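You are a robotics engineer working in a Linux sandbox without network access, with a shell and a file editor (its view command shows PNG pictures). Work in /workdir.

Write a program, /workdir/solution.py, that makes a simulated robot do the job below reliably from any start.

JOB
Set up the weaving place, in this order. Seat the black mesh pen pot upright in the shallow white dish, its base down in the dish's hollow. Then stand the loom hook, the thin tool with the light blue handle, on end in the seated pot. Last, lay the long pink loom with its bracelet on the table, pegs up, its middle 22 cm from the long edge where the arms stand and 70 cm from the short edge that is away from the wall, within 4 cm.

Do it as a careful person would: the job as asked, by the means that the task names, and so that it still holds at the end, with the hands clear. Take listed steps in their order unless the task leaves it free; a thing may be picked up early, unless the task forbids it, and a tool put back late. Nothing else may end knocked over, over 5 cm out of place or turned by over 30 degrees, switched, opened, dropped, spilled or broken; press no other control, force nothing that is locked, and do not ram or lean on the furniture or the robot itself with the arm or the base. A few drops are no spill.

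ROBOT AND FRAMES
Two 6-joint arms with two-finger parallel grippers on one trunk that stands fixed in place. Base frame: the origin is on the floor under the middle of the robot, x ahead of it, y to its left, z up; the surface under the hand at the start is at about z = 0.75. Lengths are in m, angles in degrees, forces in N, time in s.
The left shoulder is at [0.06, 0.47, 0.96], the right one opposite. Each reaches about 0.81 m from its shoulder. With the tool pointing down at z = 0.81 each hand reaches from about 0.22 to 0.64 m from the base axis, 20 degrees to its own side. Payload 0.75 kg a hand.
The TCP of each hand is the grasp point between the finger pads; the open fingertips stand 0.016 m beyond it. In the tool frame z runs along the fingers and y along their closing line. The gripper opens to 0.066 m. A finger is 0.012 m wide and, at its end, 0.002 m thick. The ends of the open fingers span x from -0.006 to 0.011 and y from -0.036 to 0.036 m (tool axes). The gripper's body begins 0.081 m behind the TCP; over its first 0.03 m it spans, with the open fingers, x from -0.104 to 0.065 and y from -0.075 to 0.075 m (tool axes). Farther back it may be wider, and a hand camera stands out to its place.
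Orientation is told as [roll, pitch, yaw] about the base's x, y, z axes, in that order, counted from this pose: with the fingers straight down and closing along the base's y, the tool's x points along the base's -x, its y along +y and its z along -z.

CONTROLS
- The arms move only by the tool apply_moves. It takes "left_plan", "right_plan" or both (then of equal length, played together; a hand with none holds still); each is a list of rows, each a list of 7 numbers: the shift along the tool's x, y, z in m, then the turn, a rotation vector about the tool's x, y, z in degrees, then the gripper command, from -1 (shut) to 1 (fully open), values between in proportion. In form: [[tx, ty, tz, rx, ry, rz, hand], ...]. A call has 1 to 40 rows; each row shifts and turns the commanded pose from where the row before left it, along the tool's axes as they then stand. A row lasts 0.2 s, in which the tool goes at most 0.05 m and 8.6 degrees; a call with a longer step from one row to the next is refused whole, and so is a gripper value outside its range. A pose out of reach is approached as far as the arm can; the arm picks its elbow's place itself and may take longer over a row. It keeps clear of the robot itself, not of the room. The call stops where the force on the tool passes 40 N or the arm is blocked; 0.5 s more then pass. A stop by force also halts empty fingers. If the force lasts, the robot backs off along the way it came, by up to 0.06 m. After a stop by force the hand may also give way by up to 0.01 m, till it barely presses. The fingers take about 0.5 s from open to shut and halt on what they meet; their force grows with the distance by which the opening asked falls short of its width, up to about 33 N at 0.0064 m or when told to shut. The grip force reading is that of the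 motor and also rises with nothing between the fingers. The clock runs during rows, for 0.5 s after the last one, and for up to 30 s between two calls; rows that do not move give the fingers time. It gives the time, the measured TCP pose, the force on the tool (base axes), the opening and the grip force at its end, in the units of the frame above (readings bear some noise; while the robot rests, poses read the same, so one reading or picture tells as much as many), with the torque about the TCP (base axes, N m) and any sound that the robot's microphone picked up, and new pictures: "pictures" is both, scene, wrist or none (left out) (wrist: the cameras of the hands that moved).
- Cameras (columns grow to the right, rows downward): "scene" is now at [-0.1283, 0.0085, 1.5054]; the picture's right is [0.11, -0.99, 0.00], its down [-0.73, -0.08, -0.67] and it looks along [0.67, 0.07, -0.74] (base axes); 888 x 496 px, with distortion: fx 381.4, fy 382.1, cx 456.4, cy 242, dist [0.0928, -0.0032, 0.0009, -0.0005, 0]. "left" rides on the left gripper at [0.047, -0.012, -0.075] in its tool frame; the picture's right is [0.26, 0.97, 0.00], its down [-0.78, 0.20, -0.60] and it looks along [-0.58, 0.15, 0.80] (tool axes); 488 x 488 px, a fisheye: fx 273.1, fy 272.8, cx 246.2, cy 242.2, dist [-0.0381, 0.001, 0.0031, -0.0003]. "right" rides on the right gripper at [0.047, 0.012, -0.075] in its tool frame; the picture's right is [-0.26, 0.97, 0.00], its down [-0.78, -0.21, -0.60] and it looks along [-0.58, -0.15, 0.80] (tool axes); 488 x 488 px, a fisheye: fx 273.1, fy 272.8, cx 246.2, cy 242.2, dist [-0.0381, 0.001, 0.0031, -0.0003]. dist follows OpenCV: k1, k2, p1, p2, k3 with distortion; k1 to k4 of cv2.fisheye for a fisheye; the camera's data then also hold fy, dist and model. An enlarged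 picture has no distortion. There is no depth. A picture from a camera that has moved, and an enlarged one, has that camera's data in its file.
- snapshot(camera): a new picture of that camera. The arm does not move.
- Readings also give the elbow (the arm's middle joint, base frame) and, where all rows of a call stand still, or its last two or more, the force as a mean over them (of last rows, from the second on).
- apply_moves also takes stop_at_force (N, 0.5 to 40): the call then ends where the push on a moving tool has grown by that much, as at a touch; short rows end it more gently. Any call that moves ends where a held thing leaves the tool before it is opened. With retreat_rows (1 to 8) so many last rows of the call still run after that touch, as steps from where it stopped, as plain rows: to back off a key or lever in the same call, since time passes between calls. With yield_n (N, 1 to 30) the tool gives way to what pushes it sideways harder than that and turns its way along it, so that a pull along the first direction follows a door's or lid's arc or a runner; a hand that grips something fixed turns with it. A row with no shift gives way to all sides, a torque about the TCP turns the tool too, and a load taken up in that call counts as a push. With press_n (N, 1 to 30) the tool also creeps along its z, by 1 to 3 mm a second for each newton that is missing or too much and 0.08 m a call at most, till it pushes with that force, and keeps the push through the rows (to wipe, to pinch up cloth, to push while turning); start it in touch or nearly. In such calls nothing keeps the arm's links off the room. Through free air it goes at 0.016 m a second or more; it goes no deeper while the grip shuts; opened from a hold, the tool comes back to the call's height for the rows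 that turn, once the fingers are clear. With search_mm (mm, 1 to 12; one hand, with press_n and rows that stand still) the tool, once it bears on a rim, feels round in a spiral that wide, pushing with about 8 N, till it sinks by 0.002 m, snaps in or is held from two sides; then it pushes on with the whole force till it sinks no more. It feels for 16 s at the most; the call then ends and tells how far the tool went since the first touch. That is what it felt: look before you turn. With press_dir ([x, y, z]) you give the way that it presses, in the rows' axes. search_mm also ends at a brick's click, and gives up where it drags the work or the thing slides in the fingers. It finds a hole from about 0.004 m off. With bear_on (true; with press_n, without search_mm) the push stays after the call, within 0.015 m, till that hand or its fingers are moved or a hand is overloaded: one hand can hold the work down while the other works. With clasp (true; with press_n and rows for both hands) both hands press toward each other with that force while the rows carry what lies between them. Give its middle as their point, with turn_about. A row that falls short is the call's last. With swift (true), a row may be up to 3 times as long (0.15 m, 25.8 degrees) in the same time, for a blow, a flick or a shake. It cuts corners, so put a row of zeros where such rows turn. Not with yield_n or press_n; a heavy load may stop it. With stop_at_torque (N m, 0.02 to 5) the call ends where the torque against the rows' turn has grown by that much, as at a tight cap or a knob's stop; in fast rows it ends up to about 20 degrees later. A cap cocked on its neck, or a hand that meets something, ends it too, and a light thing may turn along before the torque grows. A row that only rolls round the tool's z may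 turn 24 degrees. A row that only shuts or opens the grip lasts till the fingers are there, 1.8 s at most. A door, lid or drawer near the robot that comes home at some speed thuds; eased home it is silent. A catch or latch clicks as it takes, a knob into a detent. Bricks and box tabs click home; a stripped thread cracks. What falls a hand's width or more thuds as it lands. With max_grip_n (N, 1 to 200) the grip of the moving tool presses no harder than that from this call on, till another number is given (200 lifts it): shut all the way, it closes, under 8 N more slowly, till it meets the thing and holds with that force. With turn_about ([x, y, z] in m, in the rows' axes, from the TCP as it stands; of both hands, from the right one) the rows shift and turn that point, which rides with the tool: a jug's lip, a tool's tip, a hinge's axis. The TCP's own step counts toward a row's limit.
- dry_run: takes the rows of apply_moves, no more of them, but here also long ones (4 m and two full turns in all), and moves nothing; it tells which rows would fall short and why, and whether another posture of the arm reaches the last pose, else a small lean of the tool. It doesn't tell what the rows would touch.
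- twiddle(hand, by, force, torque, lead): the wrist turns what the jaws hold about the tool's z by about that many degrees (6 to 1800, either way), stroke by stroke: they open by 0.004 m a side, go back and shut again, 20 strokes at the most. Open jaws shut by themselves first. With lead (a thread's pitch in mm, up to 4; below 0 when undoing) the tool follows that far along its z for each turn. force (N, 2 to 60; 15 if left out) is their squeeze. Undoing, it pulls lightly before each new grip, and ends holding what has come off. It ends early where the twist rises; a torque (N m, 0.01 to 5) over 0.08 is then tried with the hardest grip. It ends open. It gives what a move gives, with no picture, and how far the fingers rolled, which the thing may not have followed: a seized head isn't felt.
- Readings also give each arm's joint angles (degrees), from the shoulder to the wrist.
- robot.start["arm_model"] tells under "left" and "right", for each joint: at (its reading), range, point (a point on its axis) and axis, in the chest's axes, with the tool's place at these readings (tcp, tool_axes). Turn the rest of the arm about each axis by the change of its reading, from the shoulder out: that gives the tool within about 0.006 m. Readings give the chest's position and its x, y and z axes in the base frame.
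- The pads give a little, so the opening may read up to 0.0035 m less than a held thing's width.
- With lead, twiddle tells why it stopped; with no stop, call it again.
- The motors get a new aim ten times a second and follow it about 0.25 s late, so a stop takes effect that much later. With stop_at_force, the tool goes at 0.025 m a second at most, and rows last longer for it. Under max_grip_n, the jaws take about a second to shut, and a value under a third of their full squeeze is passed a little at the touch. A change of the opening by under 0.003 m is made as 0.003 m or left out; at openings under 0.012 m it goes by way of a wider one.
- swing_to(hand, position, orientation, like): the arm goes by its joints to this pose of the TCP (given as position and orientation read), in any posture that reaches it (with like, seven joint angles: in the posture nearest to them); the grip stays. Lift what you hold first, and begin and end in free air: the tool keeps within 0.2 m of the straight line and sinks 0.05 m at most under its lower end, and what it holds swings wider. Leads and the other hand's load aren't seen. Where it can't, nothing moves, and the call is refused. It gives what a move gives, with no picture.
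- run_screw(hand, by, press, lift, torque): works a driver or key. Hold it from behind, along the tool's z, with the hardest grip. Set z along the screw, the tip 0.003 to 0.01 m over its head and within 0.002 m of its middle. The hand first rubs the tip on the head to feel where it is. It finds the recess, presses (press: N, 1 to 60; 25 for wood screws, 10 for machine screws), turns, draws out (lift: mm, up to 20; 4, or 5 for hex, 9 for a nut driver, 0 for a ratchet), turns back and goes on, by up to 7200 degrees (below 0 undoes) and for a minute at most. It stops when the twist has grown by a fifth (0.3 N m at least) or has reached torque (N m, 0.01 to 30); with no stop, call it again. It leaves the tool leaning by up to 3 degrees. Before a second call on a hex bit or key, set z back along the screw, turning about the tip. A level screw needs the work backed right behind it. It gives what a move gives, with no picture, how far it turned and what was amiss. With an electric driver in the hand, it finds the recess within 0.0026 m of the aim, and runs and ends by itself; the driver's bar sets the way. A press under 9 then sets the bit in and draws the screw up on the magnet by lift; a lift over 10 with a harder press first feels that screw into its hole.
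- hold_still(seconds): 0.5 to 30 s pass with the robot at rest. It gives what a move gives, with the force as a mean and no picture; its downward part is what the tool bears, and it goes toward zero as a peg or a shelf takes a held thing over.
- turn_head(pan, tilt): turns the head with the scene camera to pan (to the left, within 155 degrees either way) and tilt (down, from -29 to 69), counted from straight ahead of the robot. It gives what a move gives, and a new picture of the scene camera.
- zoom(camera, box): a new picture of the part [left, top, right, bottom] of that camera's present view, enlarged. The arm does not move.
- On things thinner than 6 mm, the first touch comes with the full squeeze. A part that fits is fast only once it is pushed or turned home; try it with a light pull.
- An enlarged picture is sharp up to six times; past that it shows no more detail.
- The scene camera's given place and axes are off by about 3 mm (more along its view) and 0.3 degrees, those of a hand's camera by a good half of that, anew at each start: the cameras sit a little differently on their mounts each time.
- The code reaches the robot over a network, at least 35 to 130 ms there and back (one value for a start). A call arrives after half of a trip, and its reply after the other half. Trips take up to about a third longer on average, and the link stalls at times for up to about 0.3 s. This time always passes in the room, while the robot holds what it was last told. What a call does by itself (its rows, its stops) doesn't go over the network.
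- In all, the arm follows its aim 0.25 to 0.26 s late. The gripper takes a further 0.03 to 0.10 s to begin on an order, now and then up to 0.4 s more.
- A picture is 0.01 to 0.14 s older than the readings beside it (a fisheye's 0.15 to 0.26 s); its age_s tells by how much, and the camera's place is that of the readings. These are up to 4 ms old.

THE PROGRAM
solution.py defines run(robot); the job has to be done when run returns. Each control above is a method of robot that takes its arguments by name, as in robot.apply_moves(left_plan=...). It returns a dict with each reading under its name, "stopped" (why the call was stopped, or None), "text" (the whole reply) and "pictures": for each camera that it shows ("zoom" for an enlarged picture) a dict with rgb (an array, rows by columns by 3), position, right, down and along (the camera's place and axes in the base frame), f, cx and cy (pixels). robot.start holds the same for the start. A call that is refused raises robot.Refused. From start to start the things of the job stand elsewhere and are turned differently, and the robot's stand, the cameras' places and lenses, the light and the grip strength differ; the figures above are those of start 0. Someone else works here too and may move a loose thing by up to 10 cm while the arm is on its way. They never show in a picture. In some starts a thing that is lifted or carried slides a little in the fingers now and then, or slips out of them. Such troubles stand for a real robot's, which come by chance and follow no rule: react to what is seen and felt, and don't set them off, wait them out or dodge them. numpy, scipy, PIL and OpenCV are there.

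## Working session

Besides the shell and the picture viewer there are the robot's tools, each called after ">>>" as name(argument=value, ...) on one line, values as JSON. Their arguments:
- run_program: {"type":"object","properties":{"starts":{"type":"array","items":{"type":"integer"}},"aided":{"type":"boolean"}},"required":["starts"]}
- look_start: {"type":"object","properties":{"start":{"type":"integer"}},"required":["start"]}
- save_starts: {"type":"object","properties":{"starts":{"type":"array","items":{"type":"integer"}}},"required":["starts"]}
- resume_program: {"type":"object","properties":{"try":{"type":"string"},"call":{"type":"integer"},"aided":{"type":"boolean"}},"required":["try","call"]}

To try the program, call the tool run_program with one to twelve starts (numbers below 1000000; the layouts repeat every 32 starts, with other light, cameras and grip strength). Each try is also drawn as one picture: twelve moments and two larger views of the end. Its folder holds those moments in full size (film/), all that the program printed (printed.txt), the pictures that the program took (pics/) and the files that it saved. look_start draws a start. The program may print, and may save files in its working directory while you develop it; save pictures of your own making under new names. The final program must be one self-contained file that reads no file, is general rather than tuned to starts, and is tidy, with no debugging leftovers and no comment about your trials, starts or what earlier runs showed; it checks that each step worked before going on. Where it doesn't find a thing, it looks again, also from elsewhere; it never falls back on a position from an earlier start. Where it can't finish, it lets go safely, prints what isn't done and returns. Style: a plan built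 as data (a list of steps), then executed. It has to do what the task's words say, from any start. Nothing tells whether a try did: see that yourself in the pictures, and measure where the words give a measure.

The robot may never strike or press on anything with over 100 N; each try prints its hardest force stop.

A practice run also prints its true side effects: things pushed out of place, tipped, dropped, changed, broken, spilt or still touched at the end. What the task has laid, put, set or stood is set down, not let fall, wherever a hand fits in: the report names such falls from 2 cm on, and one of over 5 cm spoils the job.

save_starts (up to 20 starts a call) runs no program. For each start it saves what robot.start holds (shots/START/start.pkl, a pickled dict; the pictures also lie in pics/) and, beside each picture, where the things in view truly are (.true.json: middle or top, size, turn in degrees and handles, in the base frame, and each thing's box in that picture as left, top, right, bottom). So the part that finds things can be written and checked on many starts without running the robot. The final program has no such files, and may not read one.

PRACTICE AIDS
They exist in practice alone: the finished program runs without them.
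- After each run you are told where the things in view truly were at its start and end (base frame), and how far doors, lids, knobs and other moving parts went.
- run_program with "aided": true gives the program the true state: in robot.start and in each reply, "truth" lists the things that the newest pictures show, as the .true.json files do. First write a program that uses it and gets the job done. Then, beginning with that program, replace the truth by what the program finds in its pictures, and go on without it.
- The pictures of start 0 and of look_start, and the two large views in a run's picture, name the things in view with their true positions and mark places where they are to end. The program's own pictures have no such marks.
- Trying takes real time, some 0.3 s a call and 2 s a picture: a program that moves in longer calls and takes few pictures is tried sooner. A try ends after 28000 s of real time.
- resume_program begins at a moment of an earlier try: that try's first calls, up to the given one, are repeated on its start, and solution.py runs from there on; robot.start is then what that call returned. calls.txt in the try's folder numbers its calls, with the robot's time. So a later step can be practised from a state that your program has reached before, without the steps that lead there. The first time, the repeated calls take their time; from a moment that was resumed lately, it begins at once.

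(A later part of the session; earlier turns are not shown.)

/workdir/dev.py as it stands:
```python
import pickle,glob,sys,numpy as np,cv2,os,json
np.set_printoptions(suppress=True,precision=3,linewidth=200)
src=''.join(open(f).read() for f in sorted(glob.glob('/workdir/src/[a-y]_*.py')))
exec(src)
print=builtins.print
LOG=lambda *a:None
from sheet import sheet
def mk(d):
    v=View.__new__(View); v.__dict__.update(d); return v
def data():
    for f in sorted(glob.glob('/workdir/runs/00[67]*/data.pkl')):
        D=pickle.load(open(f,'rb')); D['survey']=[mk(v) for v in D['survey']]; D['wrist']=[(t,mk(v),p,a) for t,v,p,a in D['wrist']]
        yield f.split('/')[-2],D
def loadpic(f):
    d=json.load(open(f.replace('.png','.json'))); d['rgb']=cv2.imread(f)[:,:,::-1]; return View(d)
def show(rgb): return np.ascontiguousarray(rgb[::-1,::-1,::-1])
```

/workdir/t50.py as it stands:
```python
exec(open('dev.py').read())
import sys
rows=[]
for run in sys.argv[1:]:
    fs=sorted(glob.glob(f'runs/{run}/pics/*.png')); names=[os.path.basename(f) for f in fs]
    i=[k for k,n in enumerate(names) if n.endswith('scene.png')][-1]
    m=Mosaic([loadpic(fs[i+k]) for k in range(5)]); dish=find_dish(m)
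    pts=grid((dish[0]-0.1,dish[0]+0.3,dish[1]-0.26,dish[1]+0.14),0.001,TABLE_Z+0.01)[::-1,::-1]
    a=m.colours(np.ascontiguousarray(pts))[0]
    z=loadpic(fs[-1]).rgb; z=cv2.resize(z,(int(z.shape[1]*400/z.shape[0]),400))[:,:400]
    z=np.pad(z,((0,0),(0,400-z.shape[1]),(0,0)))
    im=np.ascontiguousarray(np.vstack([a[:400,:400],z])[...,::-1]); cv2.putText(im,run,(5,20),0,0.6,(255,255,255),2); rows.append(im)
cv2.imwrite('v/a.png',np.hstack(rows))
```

>>> run_program(starts=[512,513,514,515,516,517,518,519,520,521,522,523])

```text
start 512: the program ran to its end; ended at 177 s after 126 calls; force stops 0; side effects: none; picture: runs/038_start512/film.png
truly, at the start (base frame, m): pen pot middle [0.542, -0.006, 0.799], turned -21.0 degrees; dish top [0.36, 0.025, 0.758], turned -90.0 degrees; loom hook middle [0.328, -0.369, 0.756], turned -74.0 degrees; pink peg loom middle [0.37, -0.118, 0.765], turned -27.0 degrees; craft table top [0.58, -0.19, 0.75], turned -90.0 degrees; bead dish middle [0.36, 0.025, 0.762], turned -90.0 degrees; count key middle [0.434, 0.148, 0.78], slid to -0.0 (shut 0.0, open 0.002); rubber band middle [0.354, 0.102, 0.751]; rubber band middle [0.325, 0.102, 0.751]; rubber band middle [0.354, 0.124, 0.751]; rubber band middle [0.328, 0.124, 0.751]; rubber band middle [0.353, 0.145, 0.751]; rubber band middle [0.326, 0.147, 0.751]; band counter middle [0.42, 0.16, 0.764], turned 90.0 degrees; clear key middle [0.436, 0.18, 0.78], slid to -0.0 (shut 0.0, open 0.002); rubber band middle [0.353, 0.169, 0.751]
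truly, at the end (base frame, m): pen pot middle [0.362, 0.025, 0.814], turned -8.0 degrees; dish top [0.362, 0.025, 0.758], turned -89.0 degrees; loom hook middle [0.36, 0.032, 0.828], turned -50.0 degrees; pot top [0.363, 0.027, 0.769], turned -8.0 degrees; pink peg loom middle [0.52, -0.047, 0.765], turned -37.0 degrees; craft table top [0.58, -0.19, 0.75], turned -90.0 degrees; pencil middle [0.33, -0.53, 0.753], turned 180.0 degrees; clay pendant middle [0.388, -0.524, 0.753], turned -30.0 degrees; bead bowl middle [0.385, 0.36, 0.773], turned -90.0 degrees; felt dauber middle [0.465, -0.49, 0.782], turned -90.0 degrees; clay pendant middle [0.37, -0.604, 0.753], turned -130.0 degrees; bead scale middle [0.45, 0.535, 0.759], turned 90.0 degrees; blue lid middle [0.535, 0.385, 0.813], turned -90.0 degrees; gel pot lid middle [0.375, -0.675, 0.775], turned 90.0 degrees; pot of glazing gel middle [0.375, -0.675, 0.763], turned 90.0 degrees; tub of blue beads middle [0.535, 0.385, 0.783], turned -90.0 degrees
truly, parts that move: count key slides from 0 (shut) to 2 (open) mm: -0 at the start, -0 to -0 on the way, -0 at the end; clear key slides from 0 (shut) to 2 (open) mm: -0 at the start, -0 to -0 on the way, -0 at the end; ink pad lid turns from 0 (shut) to 180 (open) degrees: 180 at the start, 180 to 180 on the way, 180 at the end
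Going to seat the pen pot in the dish.
Going to stand the loom hook in the pot.
Going to lay the loom in its place.

start 513: the program ran to its end; ended at 209 s after 156 calls; force stops 0; side effects: none; picture: runs/038_start513/film.png
truly, at the start (base frame, m): pen pot middle [0.522, 0.166, 0.799], turned 99.0 degrees; dish top [0.36, 0.025, 0.758], turned -90.0 degrees; loom hook middle [0.367, -0.431, 0.756], turned -176.0 degrees; pot top [0.522, 0.166, 0.754], turned 99.0 degrees; pink peg loom middle [0.37, -0.118, 0.765], turned -27.0 degrees; craft table top [0.58, -0.19, 0.75], turned -90.0 degrees; count key middle [0.434, 0.148, 0.78], slid to -0.0 (shut 0.0, open 0.002); rubber band middle [0.325, 0.102, 0.751]; rubber band middle [0.354, 0.102, 0.751]; rubber band middle [0.328, 0.124, 0.751]; bead dish middle [0.36, 0.025, 0.762], turned -90.0 degrees; rubber band middle [0.354, 0.124, 0.751]; clear key middle [0.436, 0.18, 0.78], slid to -0.0 (shut 0.0, open 0.002); rubber band middle [0.353, 0.146, 0.751]; rubber band middle [0.326, 0.147, 0.751]; band counter middle [0.42, 0.16, 0.764], turned 90.0 degrees
truly, at the end (base frame, m): pen pot middle [0.36, 0.025, 0.814], turned 75.0 degrees; dish top [0.36, 0.025, 0.758], turned -90.0 degrees; loom hook middle [0.356, 0.031, 0.828], turned -42.0 degrees; pot top [0.36, 0.026, 0.769], turned 75.0 degrees; pink peg loom middle [0.518, -0.038, 0.765], turned -36.0 degrees; craft table top [0.58, -0.19, 0.75], turned -90.0 degrees; pencil middle [0.33, -0.53, 0.753], turned 180.0 degrees; clay pendant middle [0.388, -0.524, 0.753], turned -30.0 degrees; bead bowl middle [0.385, 0.36, 0.773], turned -90.0 degrees; felt dauber middle [0.465, -0.49, 0.782], turned -90.0 degrees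; clay pendant middle [0.37, -0.604, 0.753], turned -130.0 degrees; bead scale middle [0.45, 0.535, 0.759], turned 90.0 degrees; gel pot lid middle [0.375, -0.675, 0.775], turned 90.0 degrees; blue lid middle [0.535, 0.385, 0.813], turned -90.0 degrees; pot of glazing gel middle [0.375, -0.675, 0.763], turned 90.0 degrees; tub of blue beads middle [0.535, 0.385, 0.783], turned -90.0 degrees
truly, parts that move: count key slides from 0 (shut) to 2 (open) mm: -0 at the start, -0 to -0 on the way, -0 at the end; clear key slides from 0 (shut) to 2 (open) mm: -0 at the start, -0 to -0 on the way, -0 at the end
Going to seat the pen pot in the dish.
Going to stand the loom hook in the pot.
Going to lay the loom in its place.
Trouble: the right arm stopped: stopped in row 5 (right hand): the held thing left the tool; the commanded pose is now the measured one
Going to lay the loom in its place.

start 514: the program ran to its end; ended at 185 s after 130 calls; force stops 0; side effects: none; picture: runs/038_start514/film.png
truly, at the start (base frame, m): pen pot middle [0.532, -0.079, 0.799], turned 99.0 degrees; dish top [0.36, 0.025, 0.758], turned -90.0 degrees; loom hook middle [0.34, -0.352, 0.756], turned -90.0 degrees; pot top [0.532, -0.079, 0.754], turned 99.0 degrees; pink peg loom middle [0.37, -0.118, 0.765], turned -27.0 degrees; craft table top [0.58, -0.19, 0.75], turned -90.0 degrees; rubber band middle [0.325, 0.102, 0.751]; rubber band middle [0.328, 0.124, 0.751]; bead dish middle [0.36, 0.025, 0.762], turned -90.0 degrees; rubber band middle [0.354, 0.102, 0.751]; rubber band middle [0.326, 0.147, 0.751]; rubber band middle [0.354, 0.124, 0.751]; rubber band middle [0.353, 0.145, 0.751]; rubber band middle [0.328, 0.171, 0.751]; count key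 middle [0.434, 0.148, 0.78], slid to -0.0 (shut 0.0, open 0.002); rubber band middle [0.353, 0.169, 0.751]
truly, at the end (base frame, m): pen pot middle [0.36, 0.025, 0.814], turned 125.0 degrees; dish top [0.36, 0.025, 0.758], turned -90.0 degrees; loom hook middle [0.354, 0.028, 0.828], turned -36.0 degrees; pot top [0.361, 0.025, 0.769], turned 125.0 degrees; pink peg loom middle [0.519, -0.045, 0.765], turned -43.0 degrees; craft table top [0.58, -0.19, 0.75], turned -90.0 degrees; pencil middle [0.33, -0.53, 0.753], turned 180.0 degrees; clay pendant middle [0.388, -0.524, 0.753], turned -30.0 degrees; bead bowl middle [0.385, 0.36, 0.773], turned -90.0 degrees; felt dauber middle [0.465, -0.49, 0.782], turned -90.0 degrees; clay pendant middle [0.37, -0.604, 0.753], turned -130.0 degrees; bead scale middle [0.45, 0.535, 0.759], turned 90.0 degrees; gel pot lid middle [0.375, -0.675, 0.775], turned 90.0 degrees; blue lid middle [0.535, 0.385, 0.813], turned -90.0 degrees; pot of glazing gel middle [0.375, -0.675, 0.763], turned 90.0 degrees; tub of blue beads middle [0.535, 0.385, 0.783], turned -90.0 degrees
truly, parts that move: count key slides from 0 (shut) to 2 (open) mm: -0 at the start, -0 to -0 on the way, -0 at the end; bead box lid turns from 0 (shut) to 186 (open) degrees: 186 at the start, 186 to 186 on the way, 186 at the end; clear key slides from 0 (shut) to 2 (open) mm: -0 at the start, -0 to -0 on the way, -0 at the end
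Going to seat the pen pot in the dish.
Going to stand the loom hook in the pot.
Going to lay the loom in its place.

start 515: the program ran to its end; ended at 177 s after 123 calls; force stops 0; side effects: none; picture: runs/038_start515/film.png
truly, at the start (base frame, m): pen pot middle [0.535, -0.03, 0.799], turned 56.0 degrees; dish top [0.36, 0.025, 0.758], turned -90.0 degrees; loom hook middle [0.336, -0.358, 0.756], turned 107.0 degrees; pink peg loom middle [0.37, -0.118, 0.765], turned -27.0 degrees; craft table top [0.58, -0.19, 0.75], turned -90.0 degrees; rubber band middle [0.325, 0.102, 0.751]; bead dish middle [0.36, 0.025, 0.762], turned -90.0 degrees; loom band middle [0.413, -0.26, 0.761], turned -88.0 degrees; rubber band middle [0.328, 0.124, 0.751]; starburst bracelet middle [0.37, -0.12, 0.774], turned -27.0 degrees; rubber band middle [0.354, 0.102, 0.751]; rubber band middle [0.326, 0.147, 0.751]; rubber band middle [0.354, 0.124, 0.751]; rubber band middle [0.353, 0.145, 0.751]; rubber band middle [0.328, 0.171, 0.751]; count key middle [0.434, 0.148, 0.78], slid to -0.0 (shut 0.0, open 0.002)
truly, at the end (base frame, m): pen pot middle [0.361, 0.026, 0.814], turned 73.0 degrees; dish top [0.361, 0.026, 0.758], turned -90.0 degrees; loom hook middle [0.359, 0.03, 0.828], turned -55.0 degrees; pot top [0.363, 0.027, 0.769], turned 73.0 degrees; pink peg loom middle [0.515, -0.044, 0.765], turned -41.0 degrees; craft table top [0.58, -0.19, 0.75], turned -90.0 degrees; pencil middle [0.33, -0.53, 0.753], turned 180.0 degrees; clay pendant middle [0.388, -0.524, 0.753], turned -30.0 degrees; bead bowl middle [0.385, 0.36, 0.773], turned -90.0 degrees; felt dauber middle [0.465, -0.49, 0.782], turned -90.0 degrees; clay pendant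 middle [0.37, -0.604, 0.753], turned -130.0 degrees; bead scale middle [0.45, 0.535, 0.759], turned 90.0 degrees; gel pot lid middle [0.375, -0.675, 0.775], turned 90.0 degrees; blue lid middle [0.535, 0.385, 0.813], turned -90.0 degrees; pot of glazing gel middle [0.375, -0.675, 0.763], turned 90.0 degrees; tub of blue beads middle [0.535, 0.385, 0.783], turned -90.0 degrees
truly, parts that move: count key slides from 0 (shut) to 2 (open) mm: -0 at the start, -0 to -0 on the way, -0 at the end; bead box lid turns from 0 (shut) to 186 (open) degrees: 186 at the start, 186 to 186 on the way, 186 at the end; ink pad lid turns from 0 (shut) to 180 (open) degrees: 180 at the start, 180 to 180 on the way, 180 at the end; clear key slides from 0 (shut) to 2 (open) mm: -0 at the start, -0 to -0 on the way, -0 at the end
Going to seat the pen pot in the dish.
Going to stand the loom hook in the pot.
Going to lay the loom in its place.

start 516: the program ran to its end; ended at 185 s after 127 calls; force stops 0; side effects: none; picture: runs/038_start516/film.png
truly, at the start (base frame, m): pen pot middle [0.607, 0.052, 0.799], turned 35.0 degrees; dish top [0.36, 0.025, 0.758], turned -90.0 degrees; loom hook middle [0.34, -0.365, 0.756], turned 88.0 degrees; pot top [0.607, 0.052, 0.754], turned 35.0 degrees; pink peg loom middle [0.37, -0.118, 0.765], turned -27.0 degrees; craft table top [0.58, -0.19, 0.75], turned -90.0 degrees; count key middle [0.434, 0.148, 0.78], slid to -0.0 (shut 0.0, open 0.002); clear key middle [0.436, 0.18, 0.78], slid to -0.0 (shut 0.0, open 0.002); rubber band middle [0.328, 0.124, 0.751]; rubber band middle [0.354, 0.124, 0.751]; rubber band middle [0.354, 0.102, 0.751]; rubber band middle [0.325, 0.102, 0.751]; rubber band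 middle [0.353, 0.145, 0.751]; rubber band middle [0.326, 0.147, 0.751]; band counter middle [0.42, 0.16, 0.764], turned 90.0 degrees; rubber band middle [0.353, 0.169, 0.751]
truly, at the end (base frame, m): pen pot middle [0.36, 0.024, 0.814], turned 15.0 degrees; dish top [0.36, 0.024, 0.758], turned -91.0 degrees; loom hook middle [0.354, 0.02, 0.828], turned -1.0 degrees; pot top [0.36, 0.023, 0.769], turned 15.0 degrees; pink peg loom middle [0.516, -0.046, 0.765], turned -39.0 degrees; craft table top [0.58, -0.19, 0.75], turned -90.0 degrees; pencil middle [0.33, -0.53, 0.753], turned 180.0 degrees; clay pendant middle [0.388, -0.524, 0.753], turned -30.0 degrees; bead bowl middle [0.385, 0.36, 0.773], turned -90.0 degrees; felt dauber middle [0.465, -0.49, 0.782], turned -90.0 degrees; clay pendant middle [0.37, -0.604, 0.753], turned -130.0 degrees; bead scale middle [0.45, 0.535, 0.759], turned 90.0 degrees; gel pot lid middle [0.375, -0.675, 0.775], turned 90.0 degrees; blue lid middle [0.535, 0.385, 0.813], turned -90.0 degrees; pot of glazing gel middle [0.375, -0.675, 0.763], turned 90.0 degrees; loom band middle [0.425, -0.292, 0.754], turned -81.0 degrees
truly, parts that move: count key slides from 0 (shut) to 2 (open) mm: -0 at the start, -0 to -0 on the way, -0 at the end; clear key slides from 0 (shut) to 2 (open) mm: -0 at the start, -0 to -0 on the way, -0 at the end; ink pad lid turns from 0 (shut) to 180 (open) degrees: 180 at the start, 180 to 180 on the way, 180 at the end
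Going to seat the pen pot in the dish.
Going to stand the loom hook in the pot.
Going to lay the loom in its place.

start 517: the program ran to its end; ended at 220 s after 150 calls; force stops 0; side effects: none; picture: runs/038_start517/film.png
truly, at the start (base frame, m): pen pot middle [0.512, 0.043, 0.799], turned 87.0 degrees; dish top [0.36, -0.025, 0.758], turned -90.0 degrees; loom hook middle [0.34, -0.402, 0.756], turned -90.0 degrees; pot top [0.512, 0.043, 0.754], turned 87.0 degrees; pink peg loom middle [0.37, -0.168, 0.765], turned -27.0 degrees; craft table top [0.58, -0.24, 0.75], turned -90.0 degrees; bead scale middle [0.45, 0.485, 0.759], turned 90.0 degrees; bead scale tare button middle [0.536, 0.54, 0.769], slid to -0.0 (shut 0.0, open 0.002); starburst bracelet middle [0.37, -0.17, 0.774], turned -27.0 degrees; dial middle [0.66, 0.54, 0.798], turned to 0.0 degrees (shut 0.0, open 355.0); bead dish middle [0.36, -0.025, 0.762], turned -90.0 degrees; kitchen timer middle [0.66, 0.54, 0.767], turned 90.0 degrees; clear bead box middle [0.475, -0.345, 0.76], turned -80.0 degrees; blue lid middle [0.535, 0.335, 0.813], turned -90.0 degrees
truly, at the end (base frame, m): pen pot middle [0.361, -0.026, 0.814], turned 71.0 degrees; dish top [0.361, -0.026, 0.758], turned -90.0 degrees; loom hook middle [0.354, -0.031, 0.828], turned -6.0 degrees; pot top [0.361, -0.025, 0.769], turned 71.0 degrees; pink peg loom middle [0.517, -0.095, 0.765], turned -39.0 degrees; craft table top [0.58, -0.24, 0.75], turned -90.0 degrees; pencil middle [0.33, -0.58, 0.753], turned 180.0 degrees; clay pendant middle [0.388, -0.574, 0.753], turned -30.0 degrees; bead scale middle [0.45, 0.485, 0.759], turned 90.0 degrees; felt dauber middle [0.465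, -0.54, 0.782], turned -90.0 degrees; bead bowl middle [0.385, 0.31, 0.773], turned -90.0 degrees; loom band middle [0.421, -0.306, 0.764], turned -101.0 degrees; loom band middle [0.407, -0.3, 0.761], turned -86.0 degrees; clay pendant middle [0.37, -0.654, 0.753], turned -130.0 degrees; loom band middle [0.408, -0.301, 0.761], turned -87.0 degrees; loom band middle [0.423, -0.303, 0.765], turned -106.0 degrees
truly, parts that move: bead scale tare button slides from 0 (shut) to 2 (open) mm: -0 at the start, -0 to -0 on the way, -0 at the end; dial turns from 0 (shut) to 355 (open) degrees: 0 at the start, 0 to 0 on the way, 0 at the end; clear key slides from 0 (shut) to 2 (open) mm: -0 at the start, -0 to -0 on the way, -0 at the end; count key slides from 0 (shut) to 2 (open) mm: -0 at the start, -0 to -0 on the way, -0 at the end
Going to seat the pen pot in the dish.
Going to stand the loom hook in the pot.
Going to lay the loom in its place.
Trouble: the right arm stopped: stopped in row 5 (right hand): the held thing left the tool; the commanded pose is now the measured one
Going to lay the loom in its place.

start 518: the program ran to its end; ended at 211 s after 143 calls; force stops 0; side effects: none; picture: runs/038_start518/film.png
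truly, at the start (base frame, m): pen pot middle [0.603, 0.067, 0.799], turned 75.0 degrees; dish top [0.41, 0.025, 0.758], turned -90.0 degrees; loom hook middle [0.39, -0.352, 0.756], turned -90.0 degrees; pink peg loom middle [0.42, -0.118, 0.765], turned -27.0 degrees; craft table top [0.63, -0.19, 0.75], turned -90.0 degrees; bead scale middle [0.5, 0.535, 0.759], turned 90.0 degrees; starburst bracelet middle [0.42, -0.12, 0.774], turned -27.0 degrees; dial middle [0.71, 0.59, 0.798], turned to 0.0 degrees (shut 0.0, open 355.0); kitchen timer middle [0.71, 0.59, 0.767], turned 90.0 degrees; bead dish middle [0.41, 0.025, 0.762], turned -90.0 degrees; clear bead box middle [0.525, -0.295, 0.76], turned -80.0 degrees; blue lid middle [0.585, 0.385, 0.813], turned -90.0 degrees
truly, at the end (base frame, m): pen pot middle [0.411, 0.024, 0.814], turned 56.0 degrees; dish top [0.411, 0.024, 0.758], turned -91.0 degrees; loom hook middle [0.411, 0.031, 0.828], turned -58.0 degrees; pot top [0.411, 0.024, 0.769], turned 56.0 degrees; pink peg loom middle [0.568, -0.038, 0.765], turned -39.0 degrees; craft table top [0.63, -0.19, 0.75], turned -90.0 degrees; pencil middle [0.38, -0.53, 0.753], turned 180.0 degrees; clay pendant middle [0.438, -0.524, 0.753], turned -30.0 degrees; bead bowl middle [0.435, 0.36, 0.773], turned -90.0 degrees; clay pendant middle [0.42, -0.604, 0.753], turned -130.0 degrees; felt dauber middle [0.515, -0.49, 0.782], turned -90.0 degrees; gel pot lid middle [0.425, -0.675, 0.775], turned 90.0 degrees; bead scale middle [0.5, 0.535, 0.759], turned 90.0 degrees; pot of glazing gel middle [0.425, -0.675, 0.763], turned 90.0 degrees; blue lid middle [0.585, 0.385, 0.813], turned -90.0 degrees; rubber band middle [0.377, 0.217, 0.751]
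truly, parts that move: dial turns from 0 (shut) to 355 (open) degrees: 0 at the start, 0 to 0 on the way, 0 at the end; count key slides from 0 (shut) to 2 (open) mm: -0 at the start, -0 to -0 on the way, -0 at the end; clear key slides from 0 (shut) to 2 (open) mm: -0 at the start, -0 to -0 on the way, -0 at the end; ink pad lid turns from 0 (shut) to 180 (open) degrees: 180 at the start, 180 to 180 on the way, 180 at the end
Going to seat the pen pot in the dish.
Trouble: the pot is no longer where it was
Going to seat the pen pot in the dish.
Going to stand the loom hook in the pot.
Going to lay the loom in its place.

start 519: the program ran to its end; ended at 186 s after 125 calls; force stops 0; side effects: none; picture: runs/038_start519/film.png
truly, at the start (base frame, m): pen pot middle [0.485, -0.101, 0.799], turned -62.0 degrees; dish top [0.31, 0.025, 0.758], turned -90.0 degrees; loom hook middle [0.29, -0.352, 0.756], turned -90.0 degrees; pink peg loom middle [0.32, -0.118, 0.765], turned -27.0 degrees; craft table top [0.53, -0.19, 0.75], turned -90.0 degrees; count key middle [0.384, 0.148, 0.78], slid to -0.0 (shut 0.0, open 0.002); bead dish middle [0.31, 0.025, 0.762], turned -90.0 degrees; clear key middle [0.386, 0.18, 0.78], slid to -0.0 (shut 0.0, open 0.002); band counter middle [0.37, 0.16, 0.764], turned 90.0 degrees; rubber band middle [0.304, 0.102, 0.751]; rubber band middle [0.304, 0.124, 0.751]; rubber band middle [0.275, 0.102, 0.751]; rubber band middle [0.278, 0.124, 0.751]; rubber band middle [0.303, 0.145, 0.751]; rubber band middle [0.276, 0.147, 0.751]; rubber band middle [0.303, 0.169, 0.751]
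truly, at the end (base frame, m): pen pot middle [0.31, 0.025, 0.814], turned -39.0 degrees; dish top [0.31, 0.025, 0.758], turned -90.0 degrees; loom hook middle [0.304, 0.021, 0.828], turned 17.0 degrees; pot top [0.31, 0.025, 0.769], turned -39.0 degrees; pink peg loom middle [0.465, -0.035, 0.765], turned -36.0 degrees; craft table top [0.53, -0.19, 0.75], turned -90.0 degrees; pencil middle [0.28, -0.53, 0.753], turned 180.0 degrees; felt dauber middle [0.415, -0.49, 0.782], turned -90.0 degrees; clay pendant middle [0.338, -0.524, 0.753], turned -30.0 degrees; bead bowl middle [0.335, 0.36, 0.773], turned -90.0 degrees; bead scale middle [0.4, 0.535, 0.759], turned 90.0 degrees; blue lid middle [0.485, 0.385, 0.813], turned -90.0 degrees; clay pendant middle [0.32, -0.604, 0.753], turned -130.0 degrees; gel pot lid middle [0.325, -0.675, 0.775], turned 90.0 degrees; tub of blue beads middle [0.485, 0.385, 0.783], turned -90.0 degrees; pot of glazing gel middle [0.325, -0.675, 0.763], turned 90.0 degrees
truly, parts that move: count key slides from 0 (shut) to 2 (open) mm: -0 at the start, -0 to -0 on the way, -0 at the end; clear key slides from 0 (shut) to 2 (open) mm: -0 at the start, -0 to -0 on the way, -0 at the end; press lever turns from 0 (shut) to 62 (open) degrees: -0 at the start, -0 to -0 on the way, -0 at the end
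Going to seat the pen pot in the dish.
Going to stand the loom hook in the pot.
Going to lay the loom in its place.

start 520: the program ran to its end; ended at 182 s after 126 calls; force stops 0; side effects: none; picture: runs/038_start520/film.png
truly, at the start (base frame, m): pen pot middle [0.57, 0.033, 0.799], turned 123.0 degrees; dish top [0.36, 0.025, 0.758], turned -90.0 degrees; loom hook middle [0.336, -0.37, 0.756], turned -116.0 degrees; pink peg loom middle [0.37, -0.118, 0.765], turned -27.0 degrees; craft table top [0.58, -0.19, 0.75], turned -90.0 degrees; bead scale middle [0.45, 0.535, 0.759], turned 90.0 degrees; bead scale tare button middle [0.536, 0.59, 0.769], slid to -0.0 (shut 0.0, open 0.002); starburst bracelet middle [0.37, -0.12, 0.774], turned -27.0 degrees; clear bead box middle [0.475, -0.295, 0.76], turned -80.0 degrees; felt dauber middle [0.465, -0.49, 0.782], turned -90.0 degrees; dial middle [0.66, 0.59, 0.798], turned to 0.0 degrees (shut 0.0, open 355.0); bead box lid middle [0.614, -0.27, 0.759], turned to 186.0 degrees (shut 0.0, open 186.0); blue lid middle [0.535, 0.385, 0.813], turned -90.0 degrees; kitchen timer middle [0.66, 0.59, 0.767], turned 90.0 degrees; bead bowl middle [0.385, 0.36, 0.773], turned -90.0 degrees; bead dish middle [0.36, 0.025, 0.762], turned -90.0 degrees
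truly, at the end (base frame, m): pen pot middle [0.36, 0.025, 0.814], turned 102.0 degrees; dish top [0.36, 0.025, 0.758], turned -90.0 degrees; loom hook middle [0.361, 0.032, 0.828], turned -59.0 degrees; pot top [0.361, 0.024, 0.769], turned 102.0 degrees; pink peg loom middle [0.521, -0.045, 0.765], turned -43.0 degrees; craft table top [0.58, -0.19, 0.75], turned -90.0 degrees; pencil middle [0.33, -0.53, 0.753], turned 180.0 degrees; clay pendant middle [0.388, -0.524, 0.753], turned -30.0 degrees; bead bowl middle [0.385, 0.36, 0.773], turned -90.0 degrees; felt dauber middle [0.465, -0.49, 0.782], turned -90.0 degrees; clay pendant middle [0.37, -0.604, 0.753], turned -130.0 degrees; bead scale middle [0.45, 0.535, 0.759], turned 90.0 degrees; gel pot lid middle [0.375, -0.675, 0.775], turned 90.0 degrees; blue lid middle [0.535, 0.385, 0.813], turned -90.0 degrees; pot of glazing gel middle [0.375, -0.675, 0.763], turned 90.0 degrees; tub of blue beads middle [0.535, 0.385, 0.783], turned -90.0 degrees
truly, parts that move: bead scale tare button slides from 0 (shut) to 2 (open) mm: -0 at the start, -0 to -0 on the way, -0 at the end; dial turns from 0 (shut) to 355 (open) degrees: 0 at the start, 0 to 0 on the way, 0 at the end; bead box lid turns from 0 (shut) to 186 (open) degrees: 186 at the start, 186 to 186 on the way, 186 at the end; count key slides from 0 (shut) to 2 (open) mm: -0 at the start, -0 to -0 on the way, -0 at the end; clear key slides from 0 (shut) to 2 (open) mm: -0 at the start, -0 to -0 on the way, -0 at the end; ink pad lid turns from 0 (shut) to 180 (open) degrees: 180 at the start, 180 to 180 on the way, 180 at the end
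Going to seat the pen pot in the dish.
Going to stand the loom hook in the pot.
Going to lay the loom in its place.

start 521: the program ran to its end; ended at 247 s after 169 calls; force stops 0; side effects: none; picture: runs/038_start521/film.png
truly, at the start (base frame, m): pen pot middle [0.565, -0.083, 0.799], turned 63.0 degrees; dish top [0.36, 0.025, 0.758], turned -90.0 degrees; loom hook middle [0.34, -0.352, 0.756], turned -90.0 degrees; pot top [0.565, -0.083, 0.754], turned 63.0 degrees; pink peg loom middle [0.37, -0.118, 0.765], turned -27.0 degrees; craft table top [0.58, -0.19, 0.75], turned -90.0 degrees; count key middle [0.434, 0.148, 0.78], slid to -0.0 (shut 0.0, open 0.002); rubber band middle [0.354, 0.102, 0.751]; rubber band middle [0.325, 0.102, 0.751]; rubber band middle [0.328, 0.124, 0.751]; rubber band middle [0.354, 0.124, 0.751]; clear key middle [0.436, 0.18, 0.78], slid to -0.0 (shut 0.0, open 0.002); rubber band middle [0.353, 0.145, 0.751]; rubber band middle [0.326, 0.147, 0.751]; band counter middle [0.42, 0.16, 0.764], turned 90.0 degrees; bead dish middle [0.36, 0.025, 0.762], turned -90.0 degrees
truly, at the end (base frame, m): pen pot middle [0.36, 0.025, 0.814], turned 50.0 degrees; dish top [0.36, 0.025, 0.758], turned -90.0 degrees; loom hook middle [0.354, 0.028, 0.828], turned -27.0 degrees; pot top [0.361, 0.026, 0.769], turned 50.0 degrees; pink peg loom middle [0.519, -0.042, 0.765], turned -39.0 degrees; craft table top [0.58, -0.19, 0.75], turned -90.0 degrees; pencil middle [0.33, -0.53, 0.753], turned 180.0 degrees; clay pendant middle [0.388, -0.524, 0.753], turned -30.0 degrees; bead bowl middle [0.385, 0.36, 0.773], turned -90.0 degrees; felt dauber middle [0.465, -0.49, 0.782], turned -90.0 degrees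; clay pendant middle [0.37, -0.604, 0.753], turned -130.0 degrees; bead scale middle [0.45, 0.535, 0.759], turned 90.0 degrees; gel pot lid middle [0.375, -0.675, 0.775], turned 90.0 degrees; blue lid middle [0.535, 0.385, 0.813], turned -90.0 degrees; pot of glazing gel middle [0.375, -0.675, 0.763], turned 90.0 degrees; tub of blue beads middle [0.535, 0.385, 0.783], turned -90.0 degrees
truly, parts that move: count key slides from 0 (shut) to 2 (open) mm: -0 at the start, -0 to -0 on the way, -0 at the end; clear key slides from 0 (shut) to 2 (open) mm: -0 at the start, -0 to -0 on the way, -0 at the end; ink pad lid turns from 0 (shut) to 180 (open) degrees: 180 at the start, 180 to 180 on the way, 180 at the end; bead box lid turns from 0 (shut) to 186 (open) degrees: 186 at the start, 186 to 186 on the way, 186 at the end
Going to seat the pen pot in the dish.
Trouble: the pot is no longer where it was
Going to seat the pen pot in the dish.
Going to stand the loom hook in the pot.
Going to lay the loom in its place.
Trouble: the right arm stopped: stopped in row 9 (right hand): the held thing left the tool; the commanded pose is now the measured one
Going to lay the loom in its place.

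start 522: the program ran to its end; ended at 177 s after 127 calls; force stops 0; side effects: none; picture: runs/038_start522/film.png
truly, at the start (base frame, m): pen pot middle [0.59, 0.043, 0.799], turned -63.0 degrees; dish top [0.41, 0.025, 0.758], turned -90.0 degrees; loom hook middle [0.39, -0.352, 0.756], turned -90.0 degrees; pot top [0.59, 0.043, 0.754], turned -63.0 degrees; pink peg loom middle [0.42, -0.118, 0.765], turned -27.0 degrees; craft table top [0.63, -0.19, 0.75], turned -90.0 degrees; rubber band middle [0.375, 0.102, 0.751]; rubber band middle [0.378, 0.124, 0.751]; rubber band middle [0.376, 0.147, 0.751]; rubber band middle [0.404, 0.102, 0.751]; rubber band middle [0.404, 0.124, 0.751]; bead dish middle [0.41, 0.025, 0.762], turned -90.0 degrees; rubber band middle [0.403, 0.145, 0.751]; rubber band middle [0.378, 0.171, 0.751]; count key middle [0.484, 0.148, 0.78], slid to -0.0 (shut 0.0, open 0.002); rubber band middle [0.403, 0.169, 0.751]
truly, at the end (base frame, m): pen pot middle [0.41, 0.025, 0.814], turned -92.0 degrees; dish top [0.41, 0.025, 0.758], turned -90.0 degrees; loom hook middle [0.409, 0.03, 0.828], turned -65.0 degrees; pot top [0.409, 0.025, 0.769], turned -92.0 degrees; pink peg loom middle [0.569, -0.042, 0.765], turned -39.0 degrees; craft table top [0.63, -0.19, 0.75], turned -90.0 degrees; pencil middle [0.38, -0.53, 0.753], turned 180.0 degrees; clay pendant middle [0.438, -0.525, 0.753], turned -30.0 degrees; bead bowl middle [0.435, 0.36, 0.773], turned -90.0 degrees; clay pendant middle [0.42, -0.604, 0.753], turned -130.0 degrees; felt dauber middle [0.515, -0.49, 0.782], turned -90.0 degrees; gel pot lid middle [0.425, -0.675, 0.775], turned 90.0 degrees; bead scale middle [0.5, 0.535, 0.759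], turned 90.0 degrees; pot of glazing gel middle [0.425, -0.675, 0.763], turned 90.0 degrees; blue lid middle [0.585, 0.385, 0.813], turned -90.0 degrees; rubber band middle [0.377, 0.217, 0.751]
truly, parts that move: count key slides from 0 (shut) to 2 (open) mm: -0 at the start, -0 to -0 on the way, -0 at the end; clear key slides from 0 (shut) to 2 (open) mm: -0 at the start, -0 to -0 on the way, -0 at the end; ink pad lid turns from 0 (shut) to 180 (open) degrees: 180 at the start, 180 to 180 on the way, 180 at the end
Going to seat the pen pot in the dish.
Going to stand the loom hook in the pot.
Going to lay the loom in its place.

start 523: the program ran to its end; ended at 176 s after 126 calls; force stops 0; side effects: none; picture: runs/038_start523/film.png
truly, at the start (base frame, m): pen pot middle [0.62, 0.084, 0.799], turned 83.0 degrees; dish top [0.36, 0.025, 0.758], turned -90.0 degrees; loom hook middle [0.34, -0.352, 0.756], turned -90.0 degrees; pot top [0.62, 0.084, 0.754], turned 83.0 degrees; pink peg loom middle [0.37, -0.118, 0.765], turned -27.0 degrees; craft table top [0.58, -0.19, 0.75], turned -90.0 degrees; starburst bracelet middle [0.37, -0.12, 0.774], turned -27.0 degrees; bead scale middle [0.45, 0.535, 0.759], turned 90.0 degrees; bead scale tare button middle [0.536, 0.59, 0.769], slid to -0.0 (shut 0.0, open 0.002); bead dish middle [0.36, 0.025, 0.762], turned -90.0 degrees; clear bead box middle [0.475, -0.295, 0.76], turned -80.0 degrees; dial middle [0.66, 0.59, 0.798], turned to 0.0 degrees (shut 0.0, open 355.0); blue lid middle [0.535, 0.385, 0.813], turned -90.0 degrees; kitchen timer middle [0.66, 0.59, 0.767], turned 90.0 degrees; bead bowl middle [0.385, 0.36, 0.773], turned -90.0 degrees; rubber band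 middle [0.325, 0.102, 0.751]
truly, at the end (base frame, m): pen pot middle [0.362, 0.024, 0.814], turned 53.0 degrees; dish top [0.362, 0.024, 0.758], turned -91.0 degrees; loom hook middle [0.362, 0.031, 0.828], turned -59.0 degrees; pot top [0.362, 0.023, 0.769], turned 53.0 degrees; pink peg loom middle [0.517, -0.038, 0.765], turned -35.0 degrees; craft table top [0.58, -0.19, 0.75], turned -90.0 degrees; pencil middle [0.33, -0.53, 0.753], turned 180.0 degrees; clay pendant middle [0.388, -0.524, 0.753], turned -30.0 degrees; bead bowl middle [0.385, 0.36, 0.773], turned -90.0 degrees; felt dauber middle [0.465, -0.49, 0.782], turned -90.0 degrees; clay pendant middle [0.37, -0.604, 0.753], turned -130.0 degrees; bead scale middle [0.45, 0.535, 0.759], turned 90.0 degrees; blue lid middle [0.535, 0.385, 0.813], turned -90.0 degrees; gel pot lid middle [0.375, -0.675, 0.775], turned 90.0 degrees; pot of glazing gel middle [0.375, -0.675, 0.763], turned 90.0 degrees; tub of blue beads middle [0.535, 0.385, 0.783], turned -90.0 degrees
truly, parts that move: bead scale tare button slides from 0 (shut) to 2 (open) mm: -0 at the start, -0 to -0 on the way, -0 at the end; dial turns from 0 (shut) to 355 (open) degrees: 0 at the start, 0 to 0 on the way, 0 at the end; clear key slides from 0 (shut) to 2 (open) mm: -0 at the start, -0 to -0 on the way, -0 at the end; count key slides from 0 (shut) to 2 (open) mm: -0 at the start, -0 to -0 on the way, -0 at the end; ink pad lid turns from 0 (shut) to 180 (open) degrees: 180 at the start, 180 to 180 on the way, 180 at the end
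Going to seat the pen pot in the dish.
Going to stand the loom hook in the pot.
Going to lay the loom in its place.
```

```bash
cd /workdir; python t50.py 037_start511 038_start513 038_start517 038_start521; cmp solution.py final_037.py && echo same; cmp solution.py runs/038_start523/solution.py && echo same_as_run; python lint.py; grep -n "#" solution.py | grep -v -- "-----" | cut -c1-170
```

```text
same
same_as_run
15:# Lengths in m, angles in degrees.
168:    ROUNDS = ((24, 45, 4.0), (20, 8, 2.0), (16, 4, 1.2))  # half patch, search, tolerance (map steps)
255:Pot = namedtuple("Pot", "foot axis")  # the middle of its underside, and the way to its rim
256:Bar = namedtuple("Bar", "point way")  # hook: butt and way to the tip; loom: middle and long way
257:Band = namedtuple("Band", "radius height half side")  # a circular edge: side +1 outer, -1 inner
260:POT_RINGS = ((0.0395, 0.094, 1), (0.047, 0.094, -0.6), (0.032, 0.094, -0.4),  # radius, height, weight
264:# How firmly a fit keeps a round thing's x, y, z and its two leans at their first values.
497:    # The wide search follows a hook that has swung; the narrow one is not misled by other blue things.
568:    # The edge is the outermost long straight line along which the wood begins.
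621:        self.shift, self.twist = np.zeros(3), np.eye(3)  # the true pose against the read one
623:        self.way_back = []  # poses that return what it holds
627:    # Kinematics, in terms of the readings.
676:    # The true pose.
746:    # Motion.
913:            if abs(arm.axes[2, 1]) > 0.2:  # a slanting hand has to sink further as its fingers come together
1016:    arm.move(arm.position + 0.0015 * UP)  # fingers that still press would tilt the pot as they open
1083:    # It is brought in from the middle of the table, and stood leaning away from there.
1156:    # The fingers shut only so far that, should the base slip out, they do not pinch the bracelet.
1163:    # The dish's rim may overhang the loom, which is then drawn out from under it first.
```

View /workdir/v/a.png

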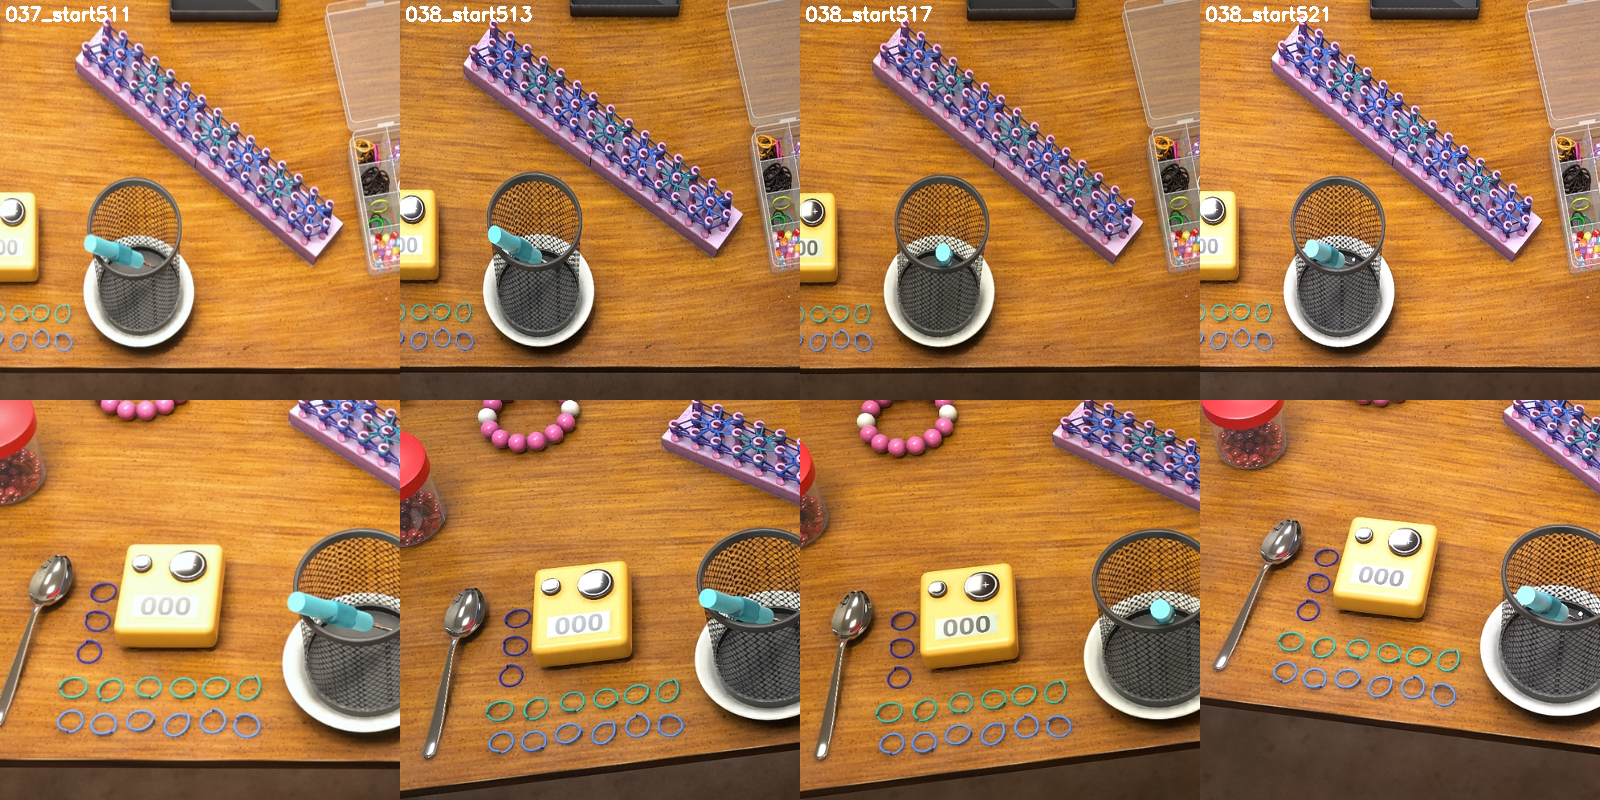

